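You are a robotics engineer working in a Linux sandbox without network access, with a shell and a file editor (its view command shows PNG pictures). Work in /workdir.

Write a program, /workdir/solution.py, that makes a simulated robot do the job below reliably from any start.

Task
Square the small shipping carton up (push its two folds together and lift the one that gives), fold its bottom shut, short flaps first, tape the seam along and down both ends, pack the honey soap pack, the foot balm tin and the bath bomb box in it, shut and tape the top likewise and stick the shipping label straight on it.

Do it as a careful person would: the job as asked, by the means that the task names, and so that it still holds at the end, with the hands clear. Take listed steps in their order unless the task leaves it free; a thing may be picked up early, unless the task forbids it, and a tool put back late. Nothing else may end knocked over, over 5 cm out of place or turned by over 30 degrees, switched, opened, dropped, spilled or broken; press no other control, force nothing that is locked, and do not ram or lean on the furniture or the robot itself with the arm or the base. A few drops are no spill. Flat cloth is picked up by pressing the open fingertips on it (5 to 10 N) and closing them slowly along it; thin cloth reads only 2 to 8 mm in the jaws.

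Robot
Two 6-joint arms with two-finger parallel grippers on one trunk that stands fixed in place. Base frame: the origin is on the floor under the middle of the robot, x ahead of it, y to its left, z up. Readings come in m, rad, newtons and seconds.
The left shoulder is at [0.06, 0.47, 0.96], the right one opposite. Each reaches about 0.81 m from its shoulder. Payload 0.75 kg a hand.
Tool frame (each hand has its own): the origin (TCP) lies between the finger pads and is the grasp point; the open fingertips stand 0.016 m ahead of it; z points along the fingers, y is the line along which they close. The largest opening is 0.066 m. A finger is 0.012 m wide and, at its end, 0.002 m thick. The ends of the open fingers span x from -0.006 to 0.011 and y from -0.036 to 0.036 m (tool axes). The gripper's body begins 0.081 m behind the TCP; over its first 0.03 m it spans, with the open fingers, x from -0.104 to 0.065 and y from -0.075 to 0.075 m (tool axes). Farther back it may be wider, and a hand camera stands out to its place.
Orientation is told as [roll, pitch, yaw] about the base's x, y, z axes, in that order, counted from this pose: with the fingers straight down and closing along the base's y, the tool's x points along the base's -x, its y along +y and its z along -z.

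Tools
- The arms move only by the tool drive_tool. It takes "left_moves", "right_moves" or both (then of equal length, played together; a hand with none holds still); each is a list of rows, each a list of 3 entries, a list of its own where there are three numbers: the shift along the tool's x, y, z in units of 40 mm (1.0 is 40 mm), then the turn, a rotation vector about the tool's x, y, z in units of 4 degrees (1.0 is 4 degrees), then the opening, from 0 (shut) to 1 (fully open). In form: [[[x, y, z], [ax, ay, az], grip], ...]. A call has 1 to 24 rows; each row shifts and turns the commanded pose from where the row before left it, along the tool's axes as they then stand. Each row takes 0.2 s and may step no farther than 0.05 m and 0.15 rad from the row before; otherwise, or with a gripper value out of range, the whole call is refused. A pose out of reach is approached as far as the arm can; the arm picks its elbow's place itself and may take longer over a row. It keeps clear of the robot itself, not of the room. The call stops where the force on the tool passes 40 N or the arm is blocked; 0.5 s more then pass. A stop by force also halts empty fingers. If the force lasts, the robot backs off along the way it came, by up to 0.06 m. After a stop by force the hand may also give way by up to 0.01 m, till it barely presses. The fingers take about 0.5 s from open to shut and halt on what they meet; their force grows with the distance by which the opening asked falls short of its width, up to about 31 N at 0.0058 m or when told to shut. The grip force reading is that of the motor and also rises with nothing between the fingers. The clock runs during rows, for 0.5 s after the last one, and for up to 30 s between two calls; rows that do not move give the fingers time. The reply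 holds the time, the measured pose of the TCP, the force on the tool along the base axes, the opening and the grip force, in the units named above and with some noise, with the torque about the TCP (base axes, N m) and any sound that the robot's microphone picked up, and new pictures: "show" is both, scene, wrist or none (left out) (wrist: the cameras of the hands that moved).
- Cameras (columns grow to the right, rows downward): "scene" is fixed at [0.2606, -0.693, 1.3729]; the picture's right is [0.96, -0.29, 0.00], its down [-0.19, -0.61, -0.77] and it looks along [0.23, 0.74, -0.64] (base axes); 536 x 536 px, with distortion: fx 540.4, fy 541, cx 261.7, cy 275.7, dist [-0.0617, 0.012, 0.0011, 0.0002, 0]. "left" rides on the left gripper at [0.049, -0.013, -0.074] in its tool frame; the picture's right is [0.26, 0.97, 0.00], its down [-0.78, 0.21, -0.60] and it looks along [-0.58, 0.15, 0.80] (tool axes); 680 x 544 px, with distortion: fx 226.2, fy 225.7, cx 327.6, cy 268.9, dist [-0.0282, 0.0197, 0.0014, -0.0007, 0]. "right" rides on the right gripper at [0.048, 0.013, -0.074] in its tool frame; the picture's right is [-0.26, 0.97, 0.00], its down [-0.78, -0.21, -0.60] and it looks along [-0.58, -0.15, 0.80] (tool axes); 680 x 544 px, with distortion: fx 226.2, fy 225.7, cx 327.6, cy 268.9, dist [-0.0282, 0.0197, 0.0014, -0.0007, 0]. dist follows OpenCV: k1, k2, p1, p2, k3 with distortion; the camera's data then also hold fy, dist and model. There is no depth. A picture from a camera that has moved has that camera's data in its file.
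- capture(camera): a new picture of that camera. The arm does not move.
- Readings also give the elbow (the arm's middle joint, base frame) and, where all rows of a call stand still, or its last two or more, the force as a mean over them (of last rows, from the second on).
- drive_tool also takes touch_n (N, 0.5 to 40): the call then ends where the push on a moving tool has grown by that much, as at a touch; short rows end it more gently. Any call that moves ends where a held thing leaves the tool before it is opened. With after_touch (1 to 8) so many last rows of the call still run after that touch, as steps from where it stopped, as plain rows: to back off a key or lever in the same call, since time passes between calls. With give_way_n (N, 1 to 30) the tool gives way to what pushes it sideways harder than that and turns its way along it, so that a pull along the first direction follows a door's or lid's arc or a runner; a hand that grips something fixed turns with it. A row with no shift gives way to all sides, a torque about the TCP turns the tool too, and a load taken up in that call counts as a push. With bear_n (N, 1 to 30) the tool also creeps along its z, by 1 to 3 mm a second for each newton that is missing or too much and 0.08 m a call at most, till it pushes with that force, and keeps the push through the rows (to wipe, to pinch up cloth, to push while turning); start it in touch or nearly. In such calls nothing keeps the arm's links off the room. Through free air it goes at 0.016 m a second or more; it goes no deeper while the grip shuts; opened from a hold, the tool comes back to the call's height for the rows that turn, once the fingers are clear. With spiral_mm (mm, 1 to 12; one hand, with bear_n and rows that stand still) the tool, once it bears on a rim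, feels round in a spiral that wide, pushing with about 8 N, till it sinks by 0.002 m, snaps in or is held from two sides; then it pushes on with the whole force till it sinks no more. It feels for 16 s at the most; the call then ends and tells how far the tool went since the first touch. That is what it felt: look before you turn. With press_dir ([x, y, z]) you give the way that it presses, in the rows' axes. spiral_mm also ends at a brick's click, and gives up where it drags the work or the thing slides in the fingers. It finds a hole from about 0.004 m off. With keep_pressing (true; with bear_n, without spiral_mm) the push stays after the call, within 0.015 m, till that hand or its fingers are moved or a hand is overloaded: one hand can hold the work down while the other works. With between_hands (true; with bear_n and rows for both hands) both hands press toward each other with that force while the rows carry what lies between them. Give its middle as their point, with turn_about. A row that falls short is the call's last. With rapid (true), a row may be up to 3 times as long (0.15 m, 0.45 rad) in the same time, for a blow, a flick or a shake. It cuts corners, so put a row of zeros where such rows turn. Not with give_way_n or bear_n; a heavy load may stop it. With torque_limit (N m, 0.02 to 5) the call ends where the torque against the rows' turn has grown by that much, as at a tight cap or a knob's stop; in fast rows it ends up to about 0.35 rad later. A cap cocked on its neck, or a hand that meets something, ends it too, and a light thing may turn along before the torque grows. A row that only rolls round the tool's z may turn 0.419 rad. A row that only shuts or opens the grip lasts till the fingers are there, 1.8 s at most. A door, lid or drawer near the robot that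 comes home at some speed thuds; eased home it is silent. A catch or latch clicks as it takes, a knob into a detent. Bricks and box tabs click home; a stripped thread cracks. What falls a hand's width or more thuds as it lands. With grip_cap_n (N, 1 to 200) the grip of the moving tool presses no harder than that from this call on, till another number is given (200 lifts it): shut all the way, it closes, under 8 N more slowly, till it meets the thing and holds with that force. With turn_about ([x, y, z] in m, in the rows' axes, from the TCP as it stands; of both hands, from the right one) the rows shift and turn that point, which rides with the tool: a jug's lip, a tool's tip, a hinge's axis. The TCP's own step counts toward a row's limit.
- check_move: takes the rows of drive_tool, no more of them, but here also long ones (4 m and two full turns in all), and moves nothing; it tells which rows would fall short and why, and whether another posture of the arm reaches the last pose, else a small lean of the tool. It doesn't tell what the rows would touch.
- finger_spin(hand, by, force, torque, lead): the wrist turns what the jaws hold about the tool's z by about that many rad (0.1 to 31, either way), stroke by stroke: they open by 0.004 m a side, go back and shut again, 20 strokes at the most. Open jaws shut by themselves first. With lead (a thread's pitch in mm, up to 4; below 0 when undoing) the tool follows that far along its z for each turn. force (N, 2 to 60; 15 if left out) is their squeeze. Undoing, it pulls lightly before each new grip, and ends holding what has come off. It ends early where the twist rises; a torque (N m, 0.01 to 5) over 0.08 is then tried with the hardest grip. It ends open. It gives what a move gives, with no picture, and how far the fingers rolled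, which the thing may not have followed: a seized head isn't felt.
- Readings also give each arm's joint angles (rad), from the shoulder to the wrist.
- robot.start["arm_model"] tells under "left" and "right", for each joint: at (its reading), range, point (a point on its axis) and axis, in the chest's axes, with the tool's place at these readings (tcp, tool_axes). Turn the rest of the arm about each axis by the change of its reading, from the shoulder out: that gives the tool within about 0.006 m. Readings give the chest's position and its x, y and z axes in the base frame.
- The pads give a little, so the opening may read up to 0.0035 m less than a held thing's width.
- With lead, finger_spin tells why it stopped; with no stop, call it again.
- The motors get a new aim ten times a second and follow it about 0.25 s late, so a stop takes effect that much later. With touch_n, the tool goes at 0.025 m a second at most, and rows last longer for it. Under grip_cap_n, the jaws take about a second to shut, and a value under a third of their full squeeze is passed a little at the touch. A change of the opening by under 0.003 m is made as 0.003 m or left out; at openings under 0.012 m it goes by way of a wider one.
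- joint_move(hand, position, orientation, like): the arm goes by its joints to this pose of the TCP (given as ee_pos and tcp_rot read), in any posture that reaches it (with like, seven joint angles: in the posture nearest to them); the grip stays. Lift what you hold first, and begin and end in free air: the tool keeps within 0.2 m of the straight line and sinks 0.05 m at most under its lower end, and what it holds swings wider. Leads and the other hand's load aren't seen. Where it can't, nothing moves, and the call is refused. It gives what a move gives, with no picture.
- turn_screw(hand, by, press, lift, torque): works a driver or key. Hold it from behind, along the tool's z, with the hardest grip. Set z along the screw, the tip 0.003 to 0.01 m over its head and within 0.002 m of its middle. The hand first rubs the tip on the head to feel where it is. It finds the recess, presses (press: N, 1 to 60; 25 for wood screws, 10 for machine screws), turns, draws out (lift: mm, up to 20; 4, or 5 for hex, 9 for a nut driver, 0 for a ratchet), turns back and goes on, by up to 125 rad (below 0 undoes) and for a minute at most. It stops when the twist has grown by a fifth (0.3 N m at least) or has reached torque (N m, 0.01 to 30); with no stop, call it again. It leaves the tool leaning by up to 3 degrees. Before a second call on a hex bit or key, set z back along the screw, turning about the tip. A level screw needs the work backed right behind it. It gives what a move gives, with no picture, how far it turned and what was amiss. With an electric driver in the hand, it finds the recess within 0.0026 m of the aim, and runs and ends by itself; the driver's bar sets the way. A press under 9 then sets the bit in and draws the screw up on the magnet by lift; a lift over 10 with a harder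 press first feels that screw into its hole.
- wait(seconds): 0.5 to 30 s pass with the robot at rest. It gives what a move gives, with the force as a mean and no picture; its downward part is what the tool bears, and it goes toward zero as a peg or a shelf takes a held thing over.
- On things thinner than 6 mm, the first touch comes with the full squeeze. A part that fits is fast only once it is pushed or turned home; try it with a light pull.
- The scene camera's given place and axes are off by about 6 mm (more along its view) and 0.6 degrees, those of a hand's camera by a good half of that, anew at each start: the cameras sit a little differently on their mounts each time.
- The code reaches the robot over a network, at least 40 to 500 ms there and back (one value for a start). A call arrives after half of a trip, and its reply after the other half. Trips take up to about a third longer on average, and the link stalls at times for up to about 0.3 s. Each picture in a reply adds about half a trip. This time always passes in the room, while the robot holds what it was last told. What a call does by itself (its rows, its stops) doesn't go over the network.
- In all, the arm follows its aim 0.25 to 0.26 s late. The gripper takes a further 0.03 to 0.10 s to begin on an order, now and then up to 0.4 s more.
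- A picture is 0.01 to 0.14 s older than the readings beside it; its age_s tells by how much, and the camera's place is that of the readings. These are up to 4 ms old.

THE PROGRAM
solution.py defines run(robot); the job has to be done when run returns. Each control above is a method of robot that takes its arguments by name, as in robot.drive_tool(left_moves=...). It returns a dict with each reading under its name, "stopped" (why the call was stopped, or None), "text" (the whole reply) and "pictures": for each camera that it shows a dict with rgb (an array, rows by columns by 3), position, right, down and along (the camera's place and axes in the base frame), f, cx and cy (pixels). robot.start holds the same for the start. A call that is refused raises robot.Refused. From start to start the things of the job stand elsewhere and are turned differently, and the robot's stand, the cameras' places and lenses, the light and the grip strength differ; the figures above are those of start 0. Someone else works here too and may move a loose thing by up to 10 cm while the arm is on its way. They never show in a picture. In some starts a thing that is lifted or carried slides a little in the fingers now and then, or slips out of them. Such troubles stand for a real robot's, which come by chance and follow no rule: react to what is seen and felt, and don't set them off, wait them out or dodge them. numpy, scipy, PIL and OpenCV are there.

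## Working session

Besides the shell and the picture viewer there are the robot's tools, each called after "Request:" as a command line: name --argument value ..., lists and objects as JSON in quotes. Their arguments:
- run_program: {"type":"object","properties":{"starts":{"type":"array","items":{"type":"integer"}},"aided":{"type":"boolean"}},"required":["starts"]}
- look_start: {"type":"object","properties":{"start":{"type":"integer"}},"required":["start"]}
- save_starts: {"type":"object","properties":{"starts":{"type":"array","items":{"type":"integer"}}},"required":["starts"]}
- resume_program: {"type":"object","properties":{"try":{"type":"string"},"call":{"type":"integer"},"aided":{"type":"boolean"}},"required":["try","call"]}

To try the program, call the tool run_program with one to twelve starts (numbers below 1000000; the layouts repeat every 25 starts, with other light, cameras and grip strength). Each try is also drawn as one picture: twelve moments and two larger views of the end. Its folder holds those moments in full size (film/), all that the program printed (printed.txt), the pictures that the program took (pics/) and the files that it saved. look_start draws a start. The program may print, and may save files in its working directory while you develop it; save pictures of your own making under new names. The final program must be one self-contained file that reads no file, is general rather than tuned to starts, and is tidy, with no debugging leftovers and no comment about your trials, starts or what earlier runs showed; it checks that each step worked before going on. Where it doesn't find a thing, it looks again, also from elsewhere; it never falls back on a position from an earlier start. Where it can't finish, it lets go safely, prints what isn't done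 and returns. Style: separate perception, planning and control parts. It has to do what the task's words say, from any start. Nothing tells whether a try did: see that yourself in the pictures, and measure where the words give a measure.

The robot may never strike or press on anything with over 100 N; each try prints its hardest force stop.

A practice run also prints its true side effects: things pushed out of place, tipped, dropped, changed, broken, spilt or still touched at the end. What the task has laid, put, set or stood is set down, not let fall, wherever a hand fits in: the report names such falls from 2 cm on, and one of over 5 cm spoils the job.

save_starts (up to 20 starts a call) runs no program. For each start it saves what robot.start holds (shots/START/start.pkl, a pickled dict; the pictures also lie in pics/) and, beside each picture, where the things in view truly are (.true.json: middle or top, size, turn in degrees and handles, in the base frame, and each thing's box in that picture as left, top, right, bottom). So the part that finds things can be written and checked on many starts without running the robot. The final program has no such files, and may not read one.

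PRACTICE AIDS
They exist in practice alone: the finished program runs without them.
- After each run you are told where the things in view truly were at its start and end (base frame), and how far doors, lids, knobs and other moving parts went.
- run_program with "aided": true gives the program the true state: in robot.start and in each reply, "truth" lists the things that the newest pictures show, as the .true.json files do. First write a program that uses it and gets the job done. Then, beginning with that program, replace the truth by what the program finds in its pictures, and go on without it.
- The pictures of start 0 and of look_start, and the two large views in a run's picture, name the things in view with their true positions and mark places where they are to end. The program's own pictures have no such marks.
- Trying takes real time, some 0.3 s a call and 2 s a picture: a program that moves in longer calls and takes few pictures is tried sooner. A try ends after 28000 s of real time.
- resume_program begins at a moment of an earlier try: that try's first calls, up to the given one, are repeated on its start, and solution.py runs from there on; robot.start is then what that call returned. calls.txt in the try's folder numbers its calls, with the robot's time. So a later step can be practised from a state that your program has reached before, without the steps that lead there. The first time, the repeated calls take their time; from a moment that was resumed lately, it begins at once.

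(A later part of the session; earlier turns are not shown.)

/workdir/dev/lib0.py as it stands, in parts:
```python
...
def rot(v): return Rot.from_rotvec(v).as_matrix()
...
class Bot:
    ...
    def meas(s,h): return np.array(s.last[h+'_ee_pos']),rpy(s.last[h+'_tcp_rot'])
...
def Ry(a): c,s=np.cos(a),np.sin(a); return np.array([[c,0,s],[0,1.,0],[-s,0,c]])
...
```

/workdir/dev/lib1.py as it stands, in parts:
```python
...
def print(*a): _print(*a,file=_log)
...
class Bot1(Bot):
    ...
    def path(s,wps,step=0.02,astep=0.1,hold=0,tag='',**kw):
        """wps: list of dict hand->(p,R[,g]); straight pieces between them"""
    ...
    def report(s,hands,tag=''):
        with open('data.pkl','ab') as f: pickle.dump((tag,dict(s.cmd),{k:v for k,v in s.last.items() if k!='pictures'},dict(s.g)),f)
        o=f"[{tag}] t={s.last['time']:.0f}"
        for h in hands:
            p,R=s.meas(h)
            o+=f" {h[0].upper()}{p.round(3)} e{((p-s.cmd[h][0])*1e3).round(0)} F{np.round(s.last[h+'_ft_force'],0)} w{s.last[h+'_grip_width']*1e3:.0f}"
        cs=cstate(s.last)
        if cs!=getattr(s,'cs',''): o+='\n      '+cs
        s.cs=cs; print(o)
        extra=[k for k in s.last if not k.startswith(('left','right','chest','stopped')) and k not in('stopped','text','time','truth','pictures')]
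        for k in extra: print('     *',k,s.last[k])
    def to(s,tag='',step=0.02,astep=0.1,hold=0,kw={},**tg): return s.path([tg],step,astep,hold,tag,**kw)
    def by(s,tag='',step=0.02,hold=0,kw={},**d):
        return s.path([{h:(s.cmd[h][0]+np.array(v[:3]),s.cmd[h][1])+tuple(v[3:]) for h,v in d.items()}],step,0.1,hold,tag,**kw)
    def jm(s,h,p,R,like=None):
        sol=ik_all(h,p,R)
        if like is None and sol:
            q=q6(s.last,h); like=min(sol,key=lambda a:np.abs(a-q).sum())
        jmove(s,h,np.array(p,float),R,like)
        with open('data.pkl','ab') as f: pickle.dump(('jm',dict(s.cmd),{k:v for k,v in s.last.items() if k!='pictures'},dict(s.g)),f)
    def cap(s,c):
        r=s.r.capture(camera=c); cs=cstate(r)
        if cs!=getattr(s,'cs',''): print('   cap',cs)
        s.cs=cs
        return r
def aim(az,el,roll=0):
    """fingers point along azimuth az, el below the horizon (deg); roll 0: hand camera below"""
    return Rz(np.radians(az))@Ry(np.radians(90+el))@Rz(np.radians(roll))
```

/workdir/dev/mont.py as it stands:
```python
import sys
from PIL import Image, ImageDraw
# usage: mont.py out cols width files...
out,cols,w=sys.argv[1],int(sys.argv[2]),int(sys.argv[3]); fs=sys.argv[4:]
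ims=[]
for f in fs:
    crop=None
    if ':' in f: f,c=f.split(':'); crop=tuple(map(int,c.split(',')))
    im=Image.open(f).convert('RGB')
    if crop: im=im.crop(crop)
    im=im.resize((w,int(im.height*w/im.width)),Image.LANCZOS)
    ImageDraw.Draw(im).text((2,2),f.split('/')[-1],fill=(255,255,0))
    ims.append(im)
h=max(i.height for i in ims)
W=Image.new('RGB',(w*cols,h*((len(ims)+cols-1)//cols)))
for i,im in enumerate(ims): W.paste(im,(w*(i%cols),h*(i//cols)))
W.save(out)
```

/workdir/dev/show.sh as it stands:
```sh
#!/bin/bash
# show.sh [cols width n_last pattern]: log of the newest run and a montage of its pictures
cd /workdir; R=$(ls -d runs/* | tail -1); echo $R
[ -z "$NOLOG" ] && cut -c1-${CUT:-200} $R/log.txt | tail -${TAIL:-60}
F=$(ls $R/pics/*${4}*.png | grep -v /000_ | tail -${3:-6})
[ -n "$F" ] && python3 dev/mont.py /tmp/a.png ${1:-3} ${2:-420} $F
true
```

Request:
resume_program --try "runs/017_start2" --call 20 --aided true

```text
start 2: the program ran to its end; ended at 75 s after 21 calls; force stops 0; side effects: none; picture: runs/018_start2/film.png
truly, at the start (base frame, m): small shipping carton middle [0.445, -0.145, 0.742], turned -90.0 degrees; honey soap pack middle [0.461, 0.181, 0.754], turned 15.0 degrees; small shipping carton inside top [0.4, -0.145, 0.818], turned -90.0 degrees; foot balm tin middle [0.426, 0.086, 0.756], turned -16.0 degrees; bath bomb box middle [0.329, 0.103, 0.761], turned 121.0 degrees; shipping label middle [0.585, 0.125, 0.815], turned -90.0 degrees; small shipping carton left bottom flap middle [0.36, -0.11, 0.748], turned to 0.0 degrees (shut 90.0, open 0.0); small shipping carton front bottom flap middle [0.356, -0.145, 0.742], turned to 0.0 degrees (shut 90.0, open 0.0); small shipping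 carton back bottom flap middle [0.356, -0.295, 0.751], turned to 0.0 degrees (shut 90.0, open 0.0); small shipping carton left wall middle [0.445, -0.11, 0.748], turned to 2.0 degrees (shut 90.0, open 0.0); small shipping carton back wall middle [0.445, -0.295, 0.751], turned to 178.0 degrees (shut 90.0, open 0.0); label feeder middle [0.611, 0.125, 0.777], turned -90.0 degrees; small shipping carton left top flap middle [0.53, -0.11, 0.748], turned to 0.0 degrees (shut 90.0, open 0.0); small shipping carton front top flap middle [0.534, -0.145, 0.742], turned to 0.0 degrees (shut 90.0, open 0.0); small shipping carton back top flap middle [0.534, -0.295, 0.751], turned to 0.0 degrees (shut 90.0, open 0.0)
truly, at the end (base frame, m): small shipping carton middle [0.451, -0.046, 0.742], turned -89.0 degrees; honey soap pack middle [0.461, 0.181, 0.754], turned 15.0 degrees; small shipping carton inside top [0.407, -0.046, 0.818], turned -89.0 degrees; foot balm tin middle [0.426, 0.091, 0.756], turned -15.0 degrees; bath bomb box middle [0.329, 0.103, 0.761], turned 121.0 degrees; shipping label middle [0.585, 0.125, 0.815], turned -90.0 degrees; small shipping carton back wall middle [0.453, -0.192, 0.777], turned to 167.9 degrees (shut 90.0, open 0.0); small shipping carton left wall middle [0.451, -0.009, 0.761], turned to 12.1 degrees (shut 90.0, open 0.0); small shipping carton back bottom flap middle [0.364, -0.193, 0.777], turned to 0.0 degrees (shut 90.0, open 0.0); label feeder middle [0.611, 0.125, 0.777], turned -90.0 degrees; small shipping carton back top flap middle [0.542, -0.191, 0.777], turned to 0.0 degrees (shut 90.0, open 0.0); small shipping carton left top flap middle [0.536, -0.008, 0.761], turned to 0.0 degrees (shut 90.0, open 0.0); small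 shipping carton left bottom flap middle [0.366, -0.009, 0.761], turned to 0.0 degrees (shut 90.0, open 0.0); small shipping carton front bottom flap middle [0.363, -0.047, 0.742], turned to 0.0 degrees (shut 90.0, open 0.0); small shipping carton front top flap middle [0.54, -0.045, 0.742], turned to 0.7 degrees (shut 90.0, open 0.0); leaflet middle [0.824, -0.22, 0.873], turned -90.0 degrees
truly, parts that move: small shipping carton left bottom flap turns from 90 (shut) to 0 (open) degrees: 0 at the start, 0 to 0 on the way, 0 at the end; small shipping carton front bottom flap turns from 90 (shut) to 0 (open) degrees: 0 at the start, 0 to 0.1 on the way, 0 at the end; small shipping carton back bottom flap turns from 90 (shut) to 0 (open) degrees: 0 at the start, 0 to 0 on the way, 0 at the end; small shipping carton left wall turns from 90 (shut) to 0 (open) degrees: 2 at the start, 2 to 92.1 on the way, 12.1 at the end; small shipping carton back wall turns from 90 (shut) to 0 (open) degrees: 178 at the start, 87.9 to 178 on the way, 167.9 at the end; small shipping carton left top flap turns from 90 (shut) to 0 (open) degrees: 0 at the start, 0 to 0 on the way, 0 at the end; small shipping carton front top flap turns from 90 (shut) to 0 (open) degrees: 0 at the start, 0 to 1.3 on the way, 0.7 at the end; small shipping carton back top flap turns from 90 (shut) to 0 (open) degrees: 0 at the start, 0 to 0 on the way, 0 at the end
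```

```bash
cd /workdir; dev/show.sh 5 260 10
```

```text
runs/018_start2
restored /workdir/runs/017_start2/data.pkl arc80
[on] t=44 R[ 0.45 -0.23  0.9 ] e[ 5. -9.  1.] F[-2. -4.  5.] w66
      C[0.45, -0.139, 0.745] y-90.0 t1 Bb=0 Bt=0 bw=90 Fb=0 Ft=1 Lb=0 Lt=0 lw=90
STOP stopped in row 4 (right hand): the force on the tool changed by as much as was asked; the 
[press] t=45 R[ 0.451 -0.226  0.899] e[0. 0. 0.] F[-1. -1.  4.] w66
      C[0.45, -0.139, 0.745] y-90.0 t1 Bb=0 Bt=0 bw=88 Fb=0 Ft=1 Lb=0 Lt=0 lw=92
[more] t=47 R[ 0.452 -0.224  0.9  ] e[ 2. -6.  3.] F[-2. -4.  2.] w66
      C[0.45, -0.139, 0.745] y-90.0 t2 Bb=0 Bt=0 bw=88 Fb=0 Ft=1 Lb=0 Lt=0 lw=92
   cap C[0.45, -0.139, 0.745] y-90.0 t2 Bb=0 Bt=0 bw=88 Fb=0 Ft=1 Lb=0 Lt=0 lw=92 Rb=-0 Rt=-0
[Lback] t=49 L[0.449 0.015 0.768] e[  3.   4. -12.] F[ 2. -1. -1.] w66
      C[0.45, -0.107, 0.744] y-89.0 t1 Bb=0 Bt=0 bw=103 Fb=0 Ft=1 Lb=0 Lt=0 lw=77 Rb=-0 Rt=-0
[Lback] t=51 L[0.45  0.135 0.892] e[ 4.  3. -8.] F[ 3. -1. -1.] w66
      C[0.451, -0.053, 0.742] y-90.0 t0 Bb=0 Bt=0 bw=140 Ft=1 Lb=0 Lt=0 lw=40 Rb=-0 Rt=-0
   cap C[0.451, -0.053, 0.742] y-90.0 t0 Bb=0 Bt=0 bw=140 Fb=0 Ft=1 Lb=0 Lt=0 lw=40 Rb=-0
[arc110] t=54 R[ 0.45  -0.166  0.89 ] e[-0. -2.  1.] F[-2. -1.  0.] w66
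   cap C[0.451, -0.053, 0.742] y-90.0 t0 Bb=0 Bt=0 bw=140 Ft=1 Lb=0 Lt=0 lw=40 Rb=-0 Rt=-0
[arc130] t=56 R[ 0.452 -0.119  0.867] e[ 1. -2.  1.] F[-2. -2. -0.] w66
      C[0.451, -0.053, 0.742] y-90.0 t0 Bb=0 Bt=0 bw=140 Fb=0 Ft=1 Lb=0 Lt=0 lw=40 Rb=-0 Rt=-0
   cap C[0.451, -0.053, 0.742] y-90.0 t0 Bb=0 Bt=0 bw=140 Fb=0 Ft=1 Lb=0 Lt=0 lw=40 Rt=-0 rw=40
[down145] t=59 R[ 0.453 -0.118  0.841] e[ 3. -2.  1.] F[-2. -2.  1.] w66
      C[0.452, -0.049, 0.742] y-90.0 t0 Bb=0 Bt=0 bw=150 Fb=0 Ft=1 Lb=0 Lt=0 lw=30 Rt=-0 rw=30
   cap C[0.452, -0.049, 0.742] y-90.0 t0 Bb=0 Bt=0 bw=150 Fb=0 Ft=1 Lb=0 Lt=0 lw=30 Rt=-0
[down160] t=62 R[ 0.455 -0.118  0.809] e[ 4. -3.  1.] F[-2. -2.  1.] w66
      C[0.452, -0.046, 0.742] y-89.0 t0 Bb=0 Bt=0 bw=163 Fb=0 Ft=1 Lb=0 Lt=0 lw=17 Rt=-0
   cap C[0.452, -0.046, 0.742] y-89.0 t0 Bb=0 Bt=0 bw=163 Fb=0 Ft=1 Lb=0 Lt=0 lw=17
[down170] t=64 R[ 0.454 -0.116  0.787] e[ 3. -2.  3.] F[-2. -3.  0.] w66
      C[0.452, -0.045, 0.742] y-89.0 t0 Bb=0 Bt=0 bw=171 Fb=0 Ft=1 Lb=0 Lt=0 lw=9
[up] t=69 R[ 0.45  -0.117  0.87 ] e[ -0.  -2. -13.] F[ 0. -0. -1.] w66
      C[0.451, -0.046, 0.742] y-89.0 t0 Bb=0 Bt=0 bw=168 Fb=0 Ft=1 Lb=0 Lt=0 lw=12
[up] t=74 R[ 0.448 -0.142  0.952] e[ -2.   2. -12.] F[ 0. -1. -1.] w66
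```

View /tmp/a.png

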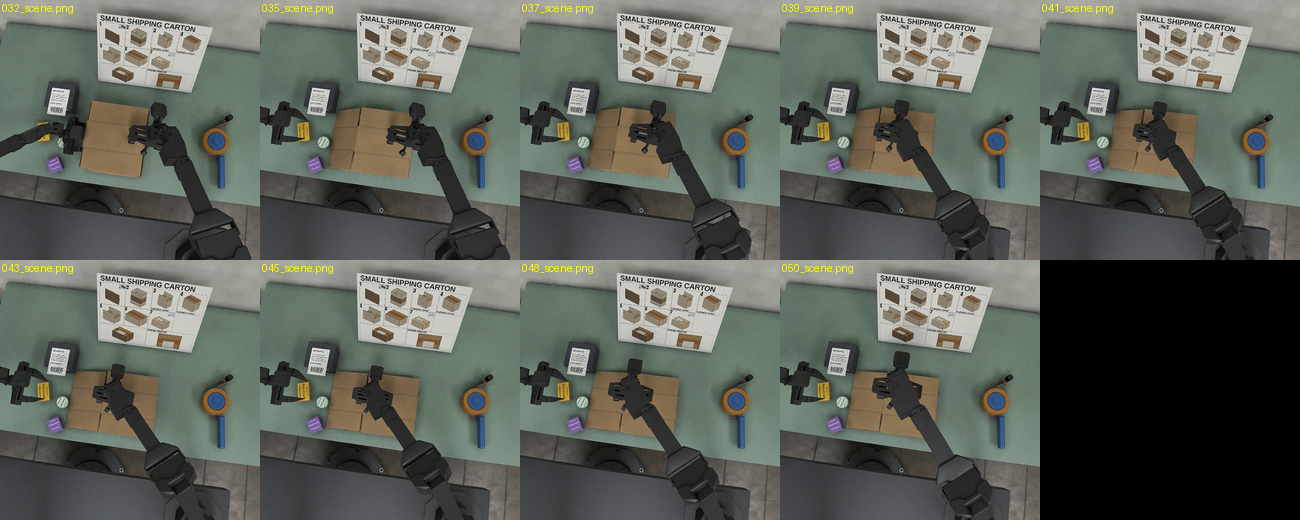

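```bash
cd /workdir
cat > solution.py <<'E'
import os,sys,time
sys.path.insert(0,'/workdir/dev')
from lib1 import *
def run(robot):
    b=Bot1(robot)
    X=0.445; A=-0.035; C=-0.405; Z=0.74
    def right(K,el):
        R=aim(90,el,90); d=R[:,1]*(-np.sign(R[1,1]))
        return np.array(K)-0.016*R[:,2]-0.033*d,R
    def tip(p,R): return p+0.016*R[:,2]+0.033*R[:,1]*(-np.sign(R[1,1]))
    b.by('on',right=[0,0.032,0],step=0.005,hold=1)
    pd=(b.cmd['right'][1].T@[0,0,-1]).tolist()
    b.by('press',right=[0,0,0],hold=12,kw=dict(bear_n=12,press_dir=pd,keep_pressing=True))
    print(b.last['text'][:500])
    b.cap('scene')
    b.by('Lback',left=[0,0.03,0.005],step=0.005)
    b.by('Lback',left=[0,0.12,0.12],step=0.03)
    b.cap('scene')
    K0=tip(*b.cmd['right'])
    def K(th):
        t=np.radians(th)
        return K0+[0,-0.15*np.cos(t),0.15*(np.sin(t)-1)]
    for a,c in ((90,110),(110,130)):
        b.path([{'right':right(K(t),70)} for t in np.arange(a+2.5,c+1,2.5)],tag='arc%d'%c,hold=0,bear_n=6,press_dir=pd,keep_pressing=True)
        b.cap('scene')
    print(b.last['text'][:500])
    b.cmd['right']=b.meas('right')
    K1=tip(*b.cmd['right'])
    for th in (145,160,170):
        b.to('down%d'%th,right=right([K1[0],K1[1],Z+0.15*np.sin(np.radians(th))],np.interp(th,[130,170],[70,88])),step=0.005,hold=1)
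    b.cap('scene')
    b.by('up',right=[0,0,0.10],step=0.005,hold=1)
    b.cap('scene')
    b.by('up',right=[0,-0.03,0.08],step=0.005,hold=1)
    b.cap('scene')
E
```

```text
(no output)
```

Request:
resume_program --try "runs/017_start2" --call 20 --aided true

```text
start 2: the program ran to its end; ended at 75 s after 18 calls; force stops 2, the hardest at 42 N; side effects: none; picture: runs/019_start2/film.png
truly, at the start (base frame, m): small shipping carton middle [0.445, -0.145, 0.742], turned -90.0 degrees; honey soap pack middle [0.461, 0.181, 0.754], turned 15.0 degrees; small shipping carton inside top [0.4, -0.145, 0.818], turned -90.0 degrees; foot balm tin middle [0.426, 0.086, 0.756], turned -16.0 degrees; bath bomb box middle [0.329, 0.103, 0.761], turned 121.0 degrees; shipping label middle [0.585, 0.125, 0.815], turned -90.0 degrees; small shipping carton left bottom flap middle [0.36, -0.11, 0.748], turned to 0.0 degrees (shut 90.0, open 0.0); small shipping carton front bottom flap middle [0.356, -0.145, 0.742], turned to 0.0 degrees (shut 90.0, open 0.0); small shipping carton back bottom flap middle [0.356, -0.295, 0.751], turned to 0.0 degrees (shut 90.0, open 0.0); small shipping carton left wall middle [0.445, -0.11, 0.748], turned to 2.0 degrees (shut 90.0, open 0.0); small shipping carton back wall middle [0.445, -0.295, 0.751], turned to 178.0 degrees (shut 90.0, open 0.0); label feeder middle [0.611, 0.125, 0.777], turned -90.0 degrees; small shipping carton left top flap middle [0.53, -0.11, 0.748], turned to 0.0 degrees (shut 90.0, open 0.0); small shipping carton front top flap middle [0.534, -0.145, 0.742], turned to 0.0 degrees (shut 90.0, open 0.0); small shipping carton back top flap middle [0.534, -0.295, 0.751],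 turned to 0.0 degrees (shut 90.0, open 0.0)
truly, at the end (base frame, m): small shipping carton middle [0.466, -0.085, 0.742], turned -90.0 degrees; honey soap pack middle [0.461, 0.181, 0.754], turned 15.0 degrees; small shipping carton inside top [0.422, -0.085, 0.818], turned -90.0 degrees; foot balm tin middle [0.426, 0.086, 0.756], turned -16.0 degrees; bath bomb box middle [0.329, 0.103, 0.761], turned 121.0 degrees; shipping label middle [0.585, 0.125, 0.815], turned -90.0 degrees; small shipping carton left wall middle [0.467, 0.029, 0.819], turned to 91.8 degrees (shut 90.0, open 0.0); small shipping carton left bottom flap middle [0.382, 0.03, 0.819], turned to 0.0 degrees (shut 90.0, open 0.0); small shipping carton back wall middle [0.466, -0.08, 0.895], turned to 88.2 degrees (shut 90.0, open 0.0); small shipping carton left top flap middle [0.552, 0.028, 0.819], turned to 1.3 degrees (shut 90.0, open 0.0); small shipping carton back top flap middle [0.555, -0.081, 0.896], turned to -1.3 degrees (shut 90.0, open 0.0); small shipping carton back bottom flap middle [0.378, -0.079, 0.895], turned to 0.0 degrees (shut 90.0, open 0.0); label feeder middle [0.611, 0.125, 0.777], turned -90.0 degrees; small shipping carton right wall middle [0.465, -0.195, 0.819], turned to 91.8 degrees (shut 90.0, open 0.0); small shipping carton right top flap middle [0.55, -0.195, 0.819], turned to -0.0 degrees (shut 90.0, open 0.0); small shipping carton right bottom flap middle [0.381, -0.194, 0.819], turned to -0.0 degrees (shut 90.0, open 0.0)
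truly, parts that move: small shipping carton left bottom flap turns from 90 (shut) to 0 (open) degrees: 0 at the start, 0 to 0 on the way, 0 at the end; small shipping carton front bottom flap turns from 90 (shut) to 0 (open) degrees: 0 at the start, 0 to 0.1 on the way, 0.1 at the end; small shipping carton back bottom flap turns from 90 (shut) to 0 (open) degrees: 0 at the start, 0 to 0 on the way, 0 at the end; small shipping carton left wall turns from 90 (shut) to 0 (open) degrees: 2 at the start, 2 to 135 on the way, 91.8 at the end; small shipping carton back wall turns from 90 (shut) to 0 (open) degrees: 178 at the start, 45 to 178 on the way, 88.2 at the end; small shipping carton left top flap turns from 90 (shut) to 0 (open) degrees: 0 at the start, 0 to 1.3 on the way, 1.3 at the end; small shipping carton front top flap turns from 90 (shut) to 0 (open) degrees: 0 at the start, 0 to 1.4 on the way, 1.2 at the end; small shipping carton back top flap turns from 90 (shut) to 0 (open) degrees: 0 at the start, -3.6 to 0 on the way, -1.3 at the end
```

```bash
cd /workdir; CUT=600 dev/show.sh 4 300 8
```

```text
runs/019_start2
restored /workdir/runs/017_start2/data.pkl arc80
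[on] t=44 R[ 0.45  -0.224  0.9  ] e[  5. -10.   2.] F[-4. -6.  6.] w66
      C[0.449, -0.139, 0.745] y-90.0 t2 Bb=0 Bt=0 bw=88 Ft=1 Lb=0 Lt=0 lw=92 Rb=-0 Rt=-0 rw=92
[press] t=47 R[ 0.452 -0.223  0.9  ] e[ 7. -9.  2.] F[-5. -5. 13.] w66
      C[0.45, -0.139, 0.744] y-90.0 t2 Bb=0 Bt=0 bw=88 Ft=1 Lb=0 Lt=0 lw=92 Rb=-0 Rt=-0 rw=92
time: 47.4
left_ee_pos: [0.4513, -0.0138, 0.7569]
left_tcp_rot: [-0.007, -0.748, -1.548]
left_ft_force: [1.2, 2.1, -1.1]
left_mean force: [1.86, 1.38, -1.0]
left_moment: [-0.36, 0.09, -0.05]
left_grip_width: 0.0659
left_grasp_force: 0.1
left_joint angles: [0.73, 0.967, 0.0, 1.239, 1.007, 0.635, -1.573]
left_elbow: [0.27, 0.283, 1.081]
right_ee_pos: [0.4519, -0.2228, 0.8996]
right_tcp_rot: [0.34, -0.01, -0.021]
right_ft_force: [-4.8, -5.4, 12.7]
right_mean force: [-4.72, -5.59, 11.81]
right_still
[Lback] t=50 L[0.443 0.009 0.757] e[-3. -2. -7.] F[ 3. -1. -2.] w66
      C[0.452, -0.139, 0.742] y-89.0 t0 Bb=0 Bt=0 bw=85 Fb=0 Lb=0 Lt=0 lw=95 Rb=-0 Rt=-0 rw=95
[Lback] t=52 L[0.445 0.13  0.882] e[-1. -1. -2.] F[ 3. -1. -1.] w66
      C[0.452, -0.139, 0.742] y-89.0 t0 Bb=0 Bt=0 bw=85 Ft=1 Lb=0 Lt=0 lw=95 Rb=-0 Rt=-0 rw=95
[arc110] t=55 R[ 0.45  -0.169  0.882] e[ 5. -6. -7.] F[-1. -1.  3.] w66
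      C[0.452, -0.138, 0.742] y-89.0 t0 Bb=0 Bt=0 bw=64 Ft=1 Lb=0 Lt=0 lw=116 Rb=-0 Rt=-0 rw=116
[arc130] t=57 R[ 0.456 -0.126  0.856] e[11. -9. -7.] F[-4. -5. 14.] w66
      C[0.458, -0.127, 0.742] y-89.0 t0 Bb=0 Bt=0 bw=45 Fb=0 Ft=1 Lb=0 lw=135 Rb=-0 Rt=-0 rw=135
time: 57.4
left_ee_pos: [0.4438, 0.1309, 0.8825]
left_tcp_rot: [-0.002, -0.756, -1.571]
left_ft_force: [2.4, -1.6, -1.0]
left_moment: [-0.03, -0.01, -0.02]
left_grip_width: 0.0659
left_grasp_force: 0.0
left_joint angles: [0.483, 0.469, 0.0, 1.716, 0.976, 0.824, -1.733]
left_elbow: [0.2269, 0.382, 1.201]
right_ee_pos: [0.456, -0.1264, 0.8561]
right_tcp_rot: [0.346, -0.014, -0.021]
right_ft_force: [-4.5, -5.3, 14.2]
right_still pressing with: 6
right_moment: [-0.49, 0.2, 0.02]
right_grip_width: 0.
[down145] t=59 R[ 0.458 -0.122  0.857] e[2. 2. 8.] F[-3. -6. 14.] w66
      C[0.459, -0.124, 0.742] y-89.0 t0 Bb=0 Bt=0 bw=45 Fb=0 Ft=1 Lb=0 lw=135 Rb=-0 Rt=-0 rw=135
STOP stopped in row 9 (right hand): the force on the tool passed its limit at 42 N (the reading
[down160] t=62 R[ 0.465 -0.111  0.86 ] e[0. 0. 0.] F[1. 0. 4.] w66
      C[0.467, -0.115, 0.742] y-89.0 t0 Bb=0 Bt=-3 bw=45 Fb=0 Ft=1 Lb=0 lw=135 Rb=-0 Rt=-0 rw=135
     * stops so far 1, the hardest at 42 N
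STOP stopped in row 12 (right hand): the force on the tool passed its limit at 42 N (the readin
[down170] t=65 R[ 0.468 -0.11   0.862] e[0. 0. 0.] F[ 0. -1.  3.] w66
      C[0.468, -0.114, 0.742] y-90.0 t0 Bb=0 Bt=-4 bw=45 Fb=0 Ft=1 Lb=0 lw=135 Rb=-0 Rt=-0 rw=135
     * stops so far 2, the hardest at 42 N
   cap C[0.468, -0.114, 0.742] y-90.0 t0 Bb=0 Bt=-3 bw=45 Fb=0 Ft=1 Lb=0 lw=135 Rb=-0 Rt=-0 rw=135
[up] t=70 R[ 0.465 -0.111  0.948] e[ -2.  -1. -14.] F[-0.  0. -1.] w66
      C[0.466, -0.085, 0.742] y-90.0 t0 Bb=0 Bt=-1 bw=88 Lb=0 Lt=1 lw=92 Rb=-0 Rt=-0 rw=92
     * stops so far 2, the hardest at 42 N
[up] t=75 R[ 0.466 -0.137  1.028] e[ -1.   2. -14.] F[-0.  2. -2.] w66
     * stops so far 2, the hardest at 42 N
```

View /tmp/a.png

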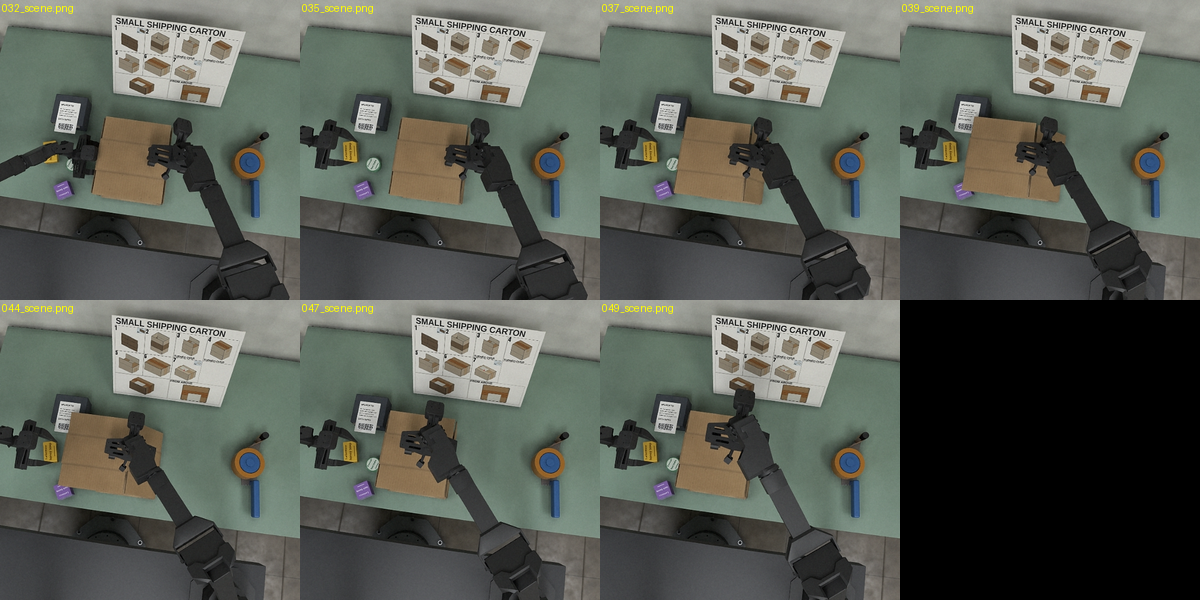

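```bash
cd /workdir
cat >> dev/lib1.py <<'E'
def carry(b,c,d=(0,0,0),w=(0,0,0),n=1,hands=('left','right')):
    """waypoints moving the hands rigidly: turn w (rotvec) about c, shift d"""
    c=np.array(c,float); out=[]
    for i in range(1,n+1):
        Q=rot(np.array(w)*i/n)
        out.append({h:(c+np.array(d)*i/n+Q@(b.cmd[h][0]-c),Q@b.cmd[h][1]) for h in hands})
    return out
def tipto(p,R,g=None): return (np.array(p,float)-0.016*R[:,2],R)+(() if g is None else (g,))
E
cat > solution.py <<'E'
import os,sys,time
sys.path.insert(0,'/workdir/dev')
from lib1 import *
def run(robot):
    b=Bot1(robot)
    c=np.array([0.466,-0.083,0.828])
    RL=aim(-90,20); RR=aim(90,20)
    b.to('up',left=(b.cmd['left'][0]+[0,0,0.06],b.cmd['left'][1],0.7),right=(b.cmd['right'][0]+[0,-0.15,0],b.cmd['right'][1],0.7),step=0.04)
    b.jm('left',*tipto(c+[0,0.14,0.08],RL))
    b.jm('right',*tipto(c+[0,-0.14,0.12],RR))
    b.to('down',left=tipto(c+[0,0.135,0.005],RL),right=tipto(c+[0,-0.135,0.003],RR),hold=1)
    b.to('in',left=tipto(c+[0,0.098,0.005],RL),right=tipto(c+[0,-0.098,0.003],RR),step=0.01,hold=2)
    b.cap('scene')
    b.path(carry(b,c,[-0.07,0.03,0.11]),tag='lift',hold=1); c=c+[-0.07,0.03,0.11]
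    b.path(carry(b,c,w=[0,np.pi/2,0],n=12),tag='turn',hold=1)
    b.cap('scene')
    b.path(carry(b,c,[0,0,-0.068]),tag='down',step=0.01,hold=2)
    b.by('out',left=[0,0.05,0],right=[0,-0.05,0],step=0.01,hold=1)
    b.cap('scene')
E
```

```text
(no output)
```

Request:
resume_program --try "runs/019_start2" --call 38 --aided true

```text
start 2: the program ran to its end; ended at 100 s after 13 calls; force stops 3, the hardest at 43 N; side effects: none; picture: runs/020_start2/film.png
truly, at the start (base frame, m): small shipping carton middle [0.445, -0.145, 0.742], turned -90.0 degrees; honey soap pack middle [0.461, 0.181, 0.754], turned 15.0 degrees; small shipping carton inside top [0.4, -0.145, 0.818], turned -90.0 degrees; foot balm tin middle [0.426, 0.086, 0.756], turned -16.0 degrees; bath bomb box middle [0.329, 0.103, 0.761], turned 121.0 degrees; shipping label middle [0.585, 0.125, 0.815], turned -90.0 degrees; small shipping carton left bottom flap middle [0.36, -0.11, 0.748], turned to 0.0 degrees (shut 90.0, open 0.0); small shipping carton front bottom flap middle [0.356, -0.145, 0.742], turned to 0.0 degrees (shut 90.0, open 0.0); small shipping carton back bottom flap middle [0.356, -0.295, 0.751], turned to 0.0 degrees (shut 90.0, open 0.0); small shipping carton left wall middle [0.445, -0.11, 0.748], turned to 2.0 degrees (shut 90.0, open 0.0); small shipping carton back wall middle [0.445, -0.295, 0.751], turned to 178.0 degrees (shut 90.0, open 0.0); label feeder middle [0.611, 0.125, 0.777], turned -90.0 degrees; small shipping carton left top flap middle [0.53, -0.11, 0.748], turned to 0.0 degrees (shut 90.0, open 0.0); small shipping carton front top flap middle [0.534, -0.145, 0.742], turned to 0.0 degrees (shut 90.0, open 0.0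); small shipping carton back top flap middle [0.534, -0.295, 0.751], turned to 0.0 degrees (shut 90.0, open 0.0)
truly, at the end (base frame, m): small shipping carton middle [0.454, -0.095, 0.742], turned -88.0 degrees; honey soap pack middle [0.461, 0.181, 0.754], turned 15.0 degrees; small shipping carton inside top [0.41, -0.096, 0.818], turned -88.0 degrees; foot balm tin middle [0.426, 0.086, 0.756], turned -16.0 degrees; bath bomb box middle [0.329, 0.103, 0.761], turned 121.0 degrees; shipping label middle [0.585, 0.125, 0.815], turned -90.0 degrees; small shipping carton left bottom flap middle [0.366, 0.017, 0.819], turned to 0.0 degrees (shut 90.0, open 0.0); small shipping carton left wall middle [0.451, 0.02, 0.819], turned to 91.8 degrees (shut 90.0, open 0.0); small shipping carton right wall middle [0.458, -0.204, 0.819], turned to 91.8 degrees (shut 90.0, open 0.0); small shipping carton right bottom flap middle [0.373, -0.207, 0.819], turned to -0.0 degrees (shut 90.0, open 0.0); small shipping carton back wall middle [0.454, -0.09, 0.895], turned to 88.2 degrees (shut 90.0, open 0.0); small shipping carton back bottom flap middle [0.365, -0.092, 0.895], turned to 0.0 degrees (shut 90.0, open 0.0); small shipping carton left top flap middle [0.536, 0.021, 0.819], turned to 1.3 degrees (shut 90.0, open 0.0); small shipping carton right top flap middle [0.543, -0.201, 0.819], turned to -0.0 degrees (shut 90.0, open 0.0); small shipping carton back top flap middle [0.543, -0.087, 0.896], turned to -1.0 degrees (shut 90.0, open 0.0); small shipping carton front bottom flap middle [0.366, -0.097, 0.743], turned to 1.3 degrees (shut 90.0, open 0.0)
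truly, parts that move: small shipping carton left bottom flap turns from 90 (shut) to 0 (open) degrees: 0 at the start, 0 to 0 on the way, 0 at the end; small shipping carton front bottom flap turns from 90 (shut) to 0 (open) degrees: 0 at the start, 0 to 1.4 on the way, 1.3 at the end; small shipping carton back bottom flap turns from 90 (shut) to 0 (open) degrees: 0 at the start, 0 to 0 on the way, 0 at the end; small shipping carton left wall turns from 90 (shut) to 0 (open) degrees: 2 at the start, 2 to 135 on the way, 91.8 at the end; small shipping carton back wall turns from 90 (shut) to 0 (open) degrees: 178 at the start, 45 to 178 on the way, 88.2 at the end; small shipping carton left top flap turns from 90 (shut) to 0 (open) degrees: 0 at the start, 0 to 1.3 on the way, 1.3 at the end; small shipping carton front top flap turns from 90 (shut) to 0 (open) degrees: 0 at the start, 0 to 1.4 on the way, 1.2 at the end; small shipping carton back top flap turns from 90 (shut) to 0 (open) degrees: 0 at the start, -3.6 to 0 on the way, -1 at the end
```

```bash
cd /workdir; dev/show.sh 3 420 8
```

```text
runs/020_start2
restored /workdir/runs/019_start2/data.pkl up
[up] t=77 L[0.44  0.132 0.931] e[ -6.   1. -13.] F[ 0. -0. -2.] w46 R[ 0.468 -0.287  1.037] e[ 1.  3. -5.] F[2. 0. 1.] w46
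      C[0.466, -0.085, 0.742] y-90.0 t0 Bb=0 Bt=-1 bw=88 Lb=0 Lt=1 lw=92 Rb=-0 Rt=-0 rw=92
     * stops so far 2, the hardest at 42 N
J left t=78.8 None err mm [ -6.5   0.8 -10.8] deg [ 1.1  1.  -0.5] [0.483, 0.628, 0.0, 1.639, 1.562, 0.984, -2.159]
J right t=81.6 None err mm [-1.9  1.3 -5. ] deg [-0.4  0.7  0.6] [0.113, 0.424, 0.0, 1.836, 1.347, 1.272, -2.196]
[down] t=84 L[0.464 0.072 0.829] e[ -2.   5. -10.] F[-2.  1.  2.] w46 R[ 0.46  -0.236  0.829] e[-6. -3. -8.] F[-2. -0.  1.] w46
     * stops so far 2, the hardest at 42 N
[in] t=86 L[0.471 0.045 0.823] e[  5.  15. -16.] F[-3.  7.  1.] w46 R[ 0.467 -0.208  0.829] e[  1. -12.  -7.] F[-1. -7.  2.] w46
      C[0.465, -0.091, 0.742] y-89.0 t0 Bb=0 Bt=-1 bw=84 Lb=0 Lt=1 lw=96 Rb=-0 Rt=-0 rw=96
     * stops so far 2, the hardest at 42 N
[lift] t=88 L[0.397 0.061 0.933] e[  1.   1. -15.] F[ 2. -2. -1.] w46 R[ 0.397 -0.169  0.935] e[  1.  -3. -12.] F[ 2. -0. -1.] w46
      C[0.455, -0.094, 0.742] y-88.0 t0 Bb=0 Bt=-1 bw=88 Fb=1 Lb=0 Lt=1 lw=92 Rb=-0 Rt=-0 rw=92
     * stops so far 2, the hardest at 42 N
[turn] t=95 L[0.402 0.06  0.928] e[ -5.  -0. -10.] F[-2.  1.  1.] w46 R[ 0.406 -0.167  0.938] e[ 2. -1. -0.] F[0. 1. 4.] w45
      C[0.454, -0.094, 0.743] y-88.0 t1 Bb=0 Bt=-1 bw=88 Fb=1 Lb=0 Lt=1 lw=92 Rb=-0 Rt=-0 rw=92
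     * stops so far 2, the hardest at 42 N
STOP stopped in row 8 (right hand): the force on the tool passed its limit at 43 N (the reading
[down] t=98 L[0.402 0.062 0.87 ] e[0. 0. 0.] F[ 1.  0. -1.] w46 R[ 0.404 -0.146  0.932] e[0. 0. 0.] F[1. 1. 4.] w45
      C[0.454, -0.095, 0.742] y-88.0 t0 Bb=0 Bt=-1 bw=78 Fb=1 Lb=0 Lt=1 lw=102 Rb=-0 Rt=-0 rw=102
     * stops so far 3, the hardest at 43 N
[out] t=100 L[0.4   0.108 0.871] e[-2. -4.  1.] F[ 2. -1. -2.] w46 R[ 0.405 -0.199  0.927] e[ 1. -3. -6.] F[ 2.  1. -2.] w46
      C[0.454, -0.095, 0.742] y-88.0 t0 Bb=0 Bt=-1 bw=88 Fb=1 Lb=0 Lt=1 lw=92 Rb=-0 Rt=-0 rw=92
     * stops so far 3, the hardest at 43 N
```

View /tmp/a.png

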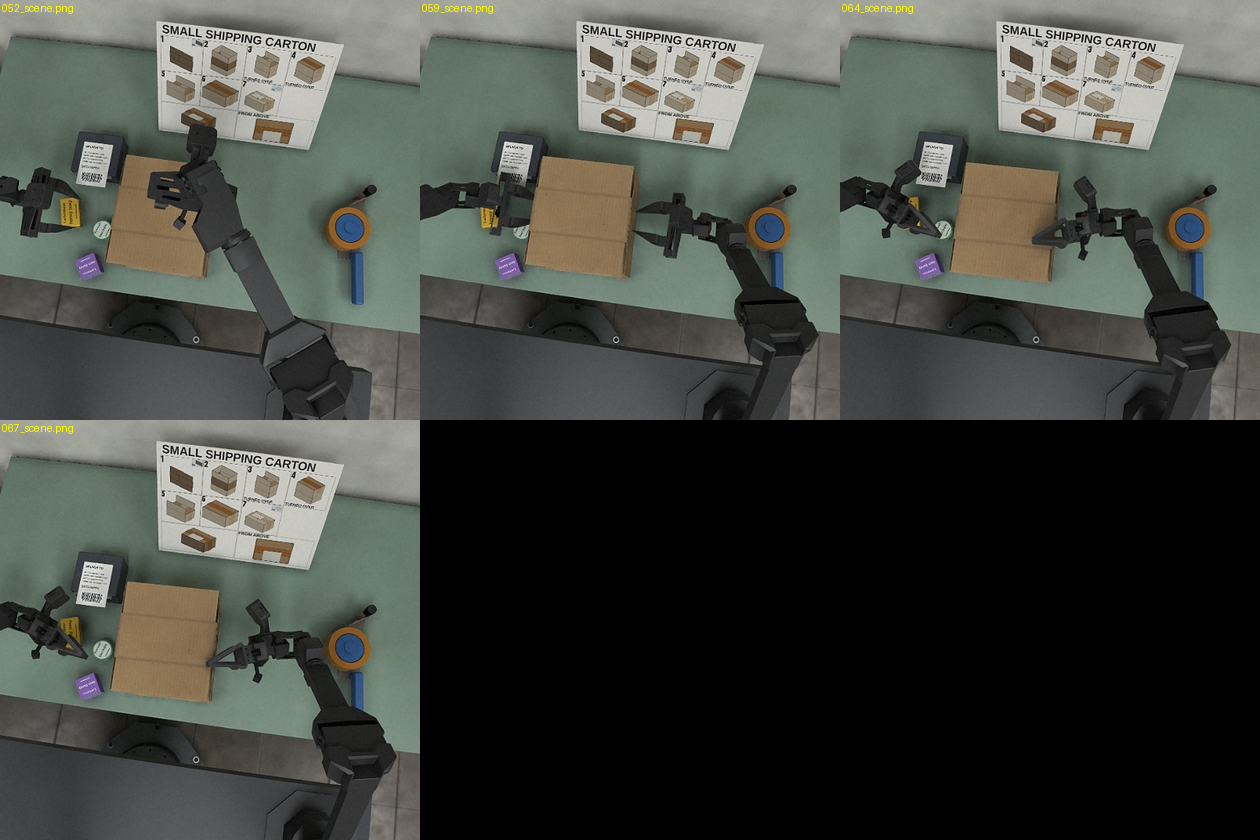

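```bash
cd /workdir; sed -i "s/        extra=\[k for k in s.last if not k.startswith(('left','right','chest','stopped'))/        extra=[k for k in s.last if not k.startswith(('left','right','chest','stop'))/" dev/lib1.py; tail -n 14 runs/020_start2/calls.txt; cat > solution.py <<'E'
import os,sys,time
sys.path.insert(0,'/workdir/dev')
from lib1 import *
def run(robot):
    b=Bot1(robot)
    c=np.array([0.466,-0.083,0.828])
    for i in range(5):
        b.path(carry(b,c,[0,0,0.012]),tag='lift',step=0.004,hold=1); c=c+[0,0,0.012]
    b.cap('scene'); b.cap('left')
    for i in range(3):
        b.path(carry(b,c,[-0.023,0.01,0.017]),tag='lift',step=0.006,hold=1); c=c+[-0.023,0.01,0.017]
    b.cap('scene')
E
```

```text
38 75.1 s capture
39 77.1 s drive_tool
40 78.8 s joint_move
41 81.6 s joint_move
42 83.8 s drive_tool
43 85.8 s drive_tool
44 86.0 s capture
45 88.5 s drive_tool
46 94.0 s drive_tool
47 95.0 s drive_tool
48 95.2 s capture
49 97.5 s drive_tool
50 99.5 s drive_tool
51 99.8 s capture
```

Request:
resume_program --try "runs/020_start2" --call 43 --aided true

```text
start 2: the program ran to its end; ended at 101 s after 11 calls; force stops 0; side effects: none; picture: runs/021_start2/film.png
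truly, at the start (base frame, m): small shipping carton middle [0.445, -0.145, 0.742], turned -90.0 degrees; honey soap pack middle [0.461, 0.181, 0.754], turned 15.0 degrees; small shipping carton inside top [0.4, -0.145, 0.818], turned -90.0 degrees; foot balm tin middle [0.426, 0.086, 0.756], turned -16.0 degrees; bath bomb box middle [0.329, 0.103, 0.761], turned 121.0 degrees; shipping label middle [0.585, 0.125, 0.815], turned -90.0 degrees; small shipping carton left bottom flap middle [0.36, -0.11, 0.748], turned to 0.0 degrees (shut 90.0, open 0.0); small shipping carton front bottom flap middle [0.356, -0.145, 0.742], turned to 0.0 degrees (shut 90.0, open 0.0); small shipping carton back bottom flap middle [0.356, -0.295, 0.751], turned to 0.0 degrees (shut 90.0, open 0.0); small shipping carton left wall middle [0.445, -0.11, 0.748], turned to 2.0 degrees (shut 90.0, open 0.0); small shipping carton back wall middle [0.445, -0.295, 0.751], turned to 178.0 degrees (shut 90.0, open 0.0); label feeder middle [0.611, 0.125, 0.777], turned -90.0 degrees; small shipping carton left top flap middle [0.53, -0.11, 0.748], turned to 0.0 degrees (shut 90.0, open 0.0); small shipping carton front top flap middle [0.534, -0.145, 0.742], turned to 0.0 degrees (shut 90.0, open 0.0); small shipping carton back top flap middle [0.534, -0.295, 0.751], turned to 0.0 degrees (shut 90.0, open 0.0)
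truly, at the end (base frame, m): small shipping carton middle [0.464, -0.104, 0.742], turned -88.0 degrees; honey soap pack middle [0.461, 0.181, 0.754], turned 15.0 degrees; foot balm tin middle [0.426, 0.086, 0.756], turned -16.0 degrees; bath bomb box middle [0.329, 0.103, 0.761], turned 121.0 degrees; shipping label middle [0.585, 0.125, 0.815], turned -90.0 degrees; small shipping carton back bottom flap middle [0.376, -0.102, 0.895], turned to 0.0 degrees (shut 90.0, open 0.0); small shipping carton back wall middle [0.464, -0.099, 0.895], turned to 88.2 degrees (shut 90.0, open 0.0); small shipping carton left bottom flap middle [0.376, 0.007, 0.819], turned to 0.0 degrees (shut 90.0, open 0.0); small shipping carton right bottom flap middle [0.383, -0.216, 0.819], turned to -0.0 degrees (shut 90.0, open 0.0); small shipping carton left wall middle [0.46, 0.01, 0.819], turned to 91.8 degrees (shut 90.0, open 0.0); small shipping carton right wall middle [0.468, -0.213, 0.819], turned to 91.8 degrees (shut 90.0, open 0.0); small shipping carton back top flap middle [0.553, -0.096, 0.896], turned to -1.2 degrees (shut 90.0, open 0.0); small shipping carton left top flap middle [0.545, 0.012, 0.819], turned to 1.3 degrees (shut 90.0, open 0.0); small shipping carton right top flap middle [0.553, -0.21, 0.819], turned to -0.0 degrees (shut 90.0, open 0.0); small shipping carton front bottom flap middle [0.376, -0.107, 0.742], turned to 0.8 degrees (shut 90.0, open 0.0); small shipping carton front top flap middle [0.553, -0.101, 0.742], turned to 1.1 degrees (shut 90.0, open 0.0)
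truly, parts that move: small shipping carton left bottom flap turns from 90 (shut) to 0 (open) degrees: 0 at the start, 0 to 0 on the way, 0 at the end; small shipping carton front bottom flap turns from 90 (shut) to 0 (open) degrees: 0 at the start, 0 to 0.8 on the way, 0.8 at the end; small shipping carton back bottom flap turns from 90 (shut) to 0 (open) degrees: 0 at the start, 0 to 0 on the way, 0 at the end; small shipping carton left wall turns from 90 (shut) to 0 (open) degrees: 2 at the start, 2 to 105.6 on the way, 91.8 at the end; small shipping carton back wall turns from 90 (shut) to 0 (open) degrees: 178 at the start, 74.4 to 178 on the way, 88.2 at the end; small shipping carton left top flap turns from 90 (shut) to 0 (open) degrees: 0 at the start, 0 to 1.3 on the way, 1.3 at the end; small shipping carton front top flap turns from 90 (shut) to 0 (open) degrees: 0 at the start, 0 to 1.2 on the way, 1.1 at the end; small shipping carton back top flap turns from 90 (shut) to 0 (open) degrees: 0 at the start, -1.3 to 0 on the way, -1.2 at the end
```

```bash
cd /workdir; dev/show.sh 3 420 3
```

```text
runs/021_start2
restored /workdir/runs/020_start2/data.pkl in
[lift] t=87 L[0.47  0.045 0.822] e[  4.  15. -29.] F[ 0.  4. -3.] w46 R[ 0.467 -0.208  0.833] e[  1. -12. -16.] F[ 2. -4. -0.] w46
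      C[0.465, -0.091, 0.742] y-89.0 t0 Bb=0 Bt=-1 bw=84 Ft=1 Lb=0 Lt=1 lw=96 Rb=-0 Rt=-0 rw=96
[lift] t=89 L[0.472 0.044 0.835] e[  6.  14. -27.] F[ 2.  3. -2.] w46 R[ 0.469 -0.207  0.845] e[  3. -11. -15.] F[ 2. -4. -2.] w46
      C[0.465, -0.097, 0.743] y-88.0 t1 Bb=0 Bt=-1 bw=80 Ft=1 Lb=0 Lt=1 lw=100 Rb=-0 Rt=-0 rw=100
[lift] t=90 L[0.473 0.044 0.849] e[  7.  14. -25.] F[ 2.  3. -3.] w46 R[ 0.47  -0.207  0.858] e[  4. -11. -15.] F[ 3. -3. -1.] w46
      C[0.465, -0.101, 0.746] y-89.0 t2 Bb=0 Bt=-1 bw=78 Ft=1 Lb=0 Lt=1 lw=102 Rb=-0 Rt=-0 rw=102
[lift] t=92 L[0.473 0.043 0.862] e[  7.  13. -25.] F[ 2.  2. -2.] w46 R[ 0.47  -0.206  0.87 ] e[  4. -10. -15.] F[ 2. -3. -0.] w46
      C[0.465, -0.102, 0.748] y-89.0 t3 Bb=0 Bt=-1 bw=77 Ft=1 Lb=0 Lt=1 lw=103 Rb=-0 Rt=-0 rw=103
[lift] t=94 L[0.471 0.042 0.873] e[  5.  12. -26.] F[ 2.  3. -2.] w46 R[ 0.47  -0.205  0.883] e[  3.  -9. -14.] F[ 2. -3. -2.] w46
      C[0.465, -0.104, 0.752] y-88.0 t6 Bb=0 Bt=-1 bw=74 Ft=1 Lb=0 Lt=1 lw=106 Rb=-0 Rt=-0 rw=106
[lift] t=96 L[0.447 0.048 0.893] e[  4.   8. -22.] F[ 3. -1. -2.] w46 R[ 0.446 -0.192  0.902] e[  3.  -6. -12.] F[ 2. -0. -0.] w46
      C[0.465, -0.104, 0.742] y-88.0 t0 Bb=0 Bt=-1 bw=81 Fb=1 Ft=1 Lb=0 Lt=1 lw=99 Rb=-0 Rt=-0 rw=99
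[lift] t=99 L[0.421 0.053 0.914] e[  1.   3. -18.] F[ 2. -2. -1.] w46 R[ 0.42  -0.178  0.919] e[ -0.  -2. -12.] F[ 2.  0. -1.] w46
      C[0.464, -0.104, 0.742] y-88.0 t0 Bb=0 Bt=-1 bw=88 Fb=1 Ft=1 Lb=0 Lt=1 lw=92 Rb=-0 Rt=-0 rw=92
[lift] t=101 L[0.398 0.062 0.934] e[  2.   2. -15.] F[ 3. -2. -1.] w46 R[ 0.397 -0.168  0.936] e[  0.  -2. -11.] F[ 2.  2. -1.] w46
```

View /tmp/a.png

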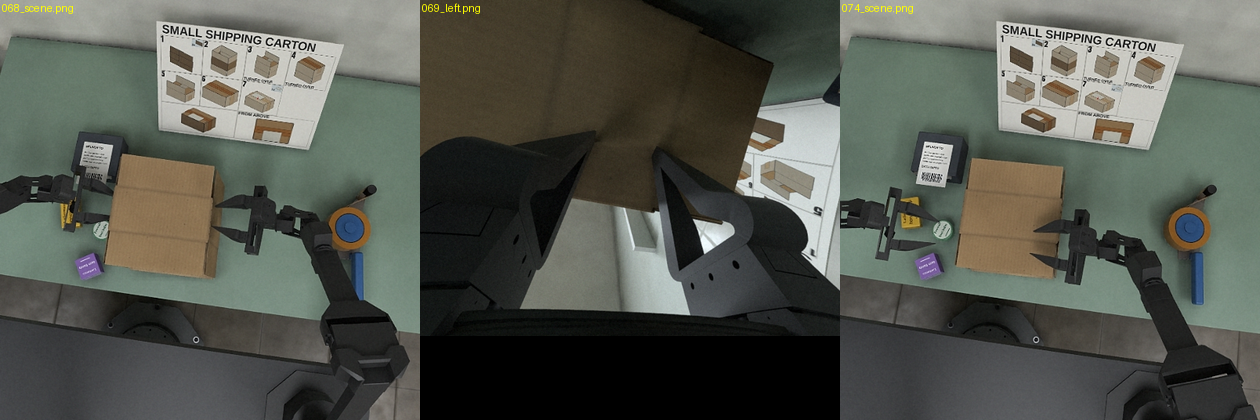

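```bash
cd /workdir
cat > solution.py <<'E'
import os,sys,time
sys.path.insert(0,'/workdir/dev')
from lib1 import *
def run(robot):
    b=Bot1(robot)
    c=np.array([0.466,-0.083,0.828])
    RL=aim(-90,30); RR=aim(90,0,90)
    if RR[0,0]<0: RR=aim(90,0,-90)
    print(RR)
    b.to('up',left=(b.cmd['left'][0]+[0,0,0.06],b.cmd['left'][1],0.0),right=(b.cmd['right'][0]+[0,-0.15,0],b.cmd['right'][1],1),step=0.04)
    b.jm('left',*tipto(c+[0,0.14,0.08],RL))
    b.jm('right',*tipto(c+[0,-0.14,0.12],RR))
    b.to('down',left=tipto(c+[0,0.135,0.012],RL),right=tipto(c+[0,-0.135,0.008],RR),hold=1)
    b.to('in',left=tipto(c+[-0.008,0.08,0.018],RL),right=tipto(c+[-0.008,-0.085,0.008],RR),step=0.01,hold=2)
    b.cap('scene')
    b.path(carry(b,c,[0,0,0.04]),tag='lift',step=0.01,hold=1); c=c+[0,0,0.04]
    b.path(carry(b,c,[-0.07,0.04,0.07]),tag='lift',step=0.01,hold=1); c=c+[-0.07,0.04,0.07]
    b.cap('scene')
    p=b.cmd['right'][0]
    b.to('turn',right=(p,Ry(np.pi/2)@RR),hold=1)
    b.cap('scene')
    b.path(carry(b,c,[0,0,-0.075]),tag='down',step=0.01,hold=2)
    b.by('out',left=[0,0.06,0],right=[0,-0.06,0],step=0.01,hold=1)
    b.cap('scene')
E
```

```text
(no output)
```

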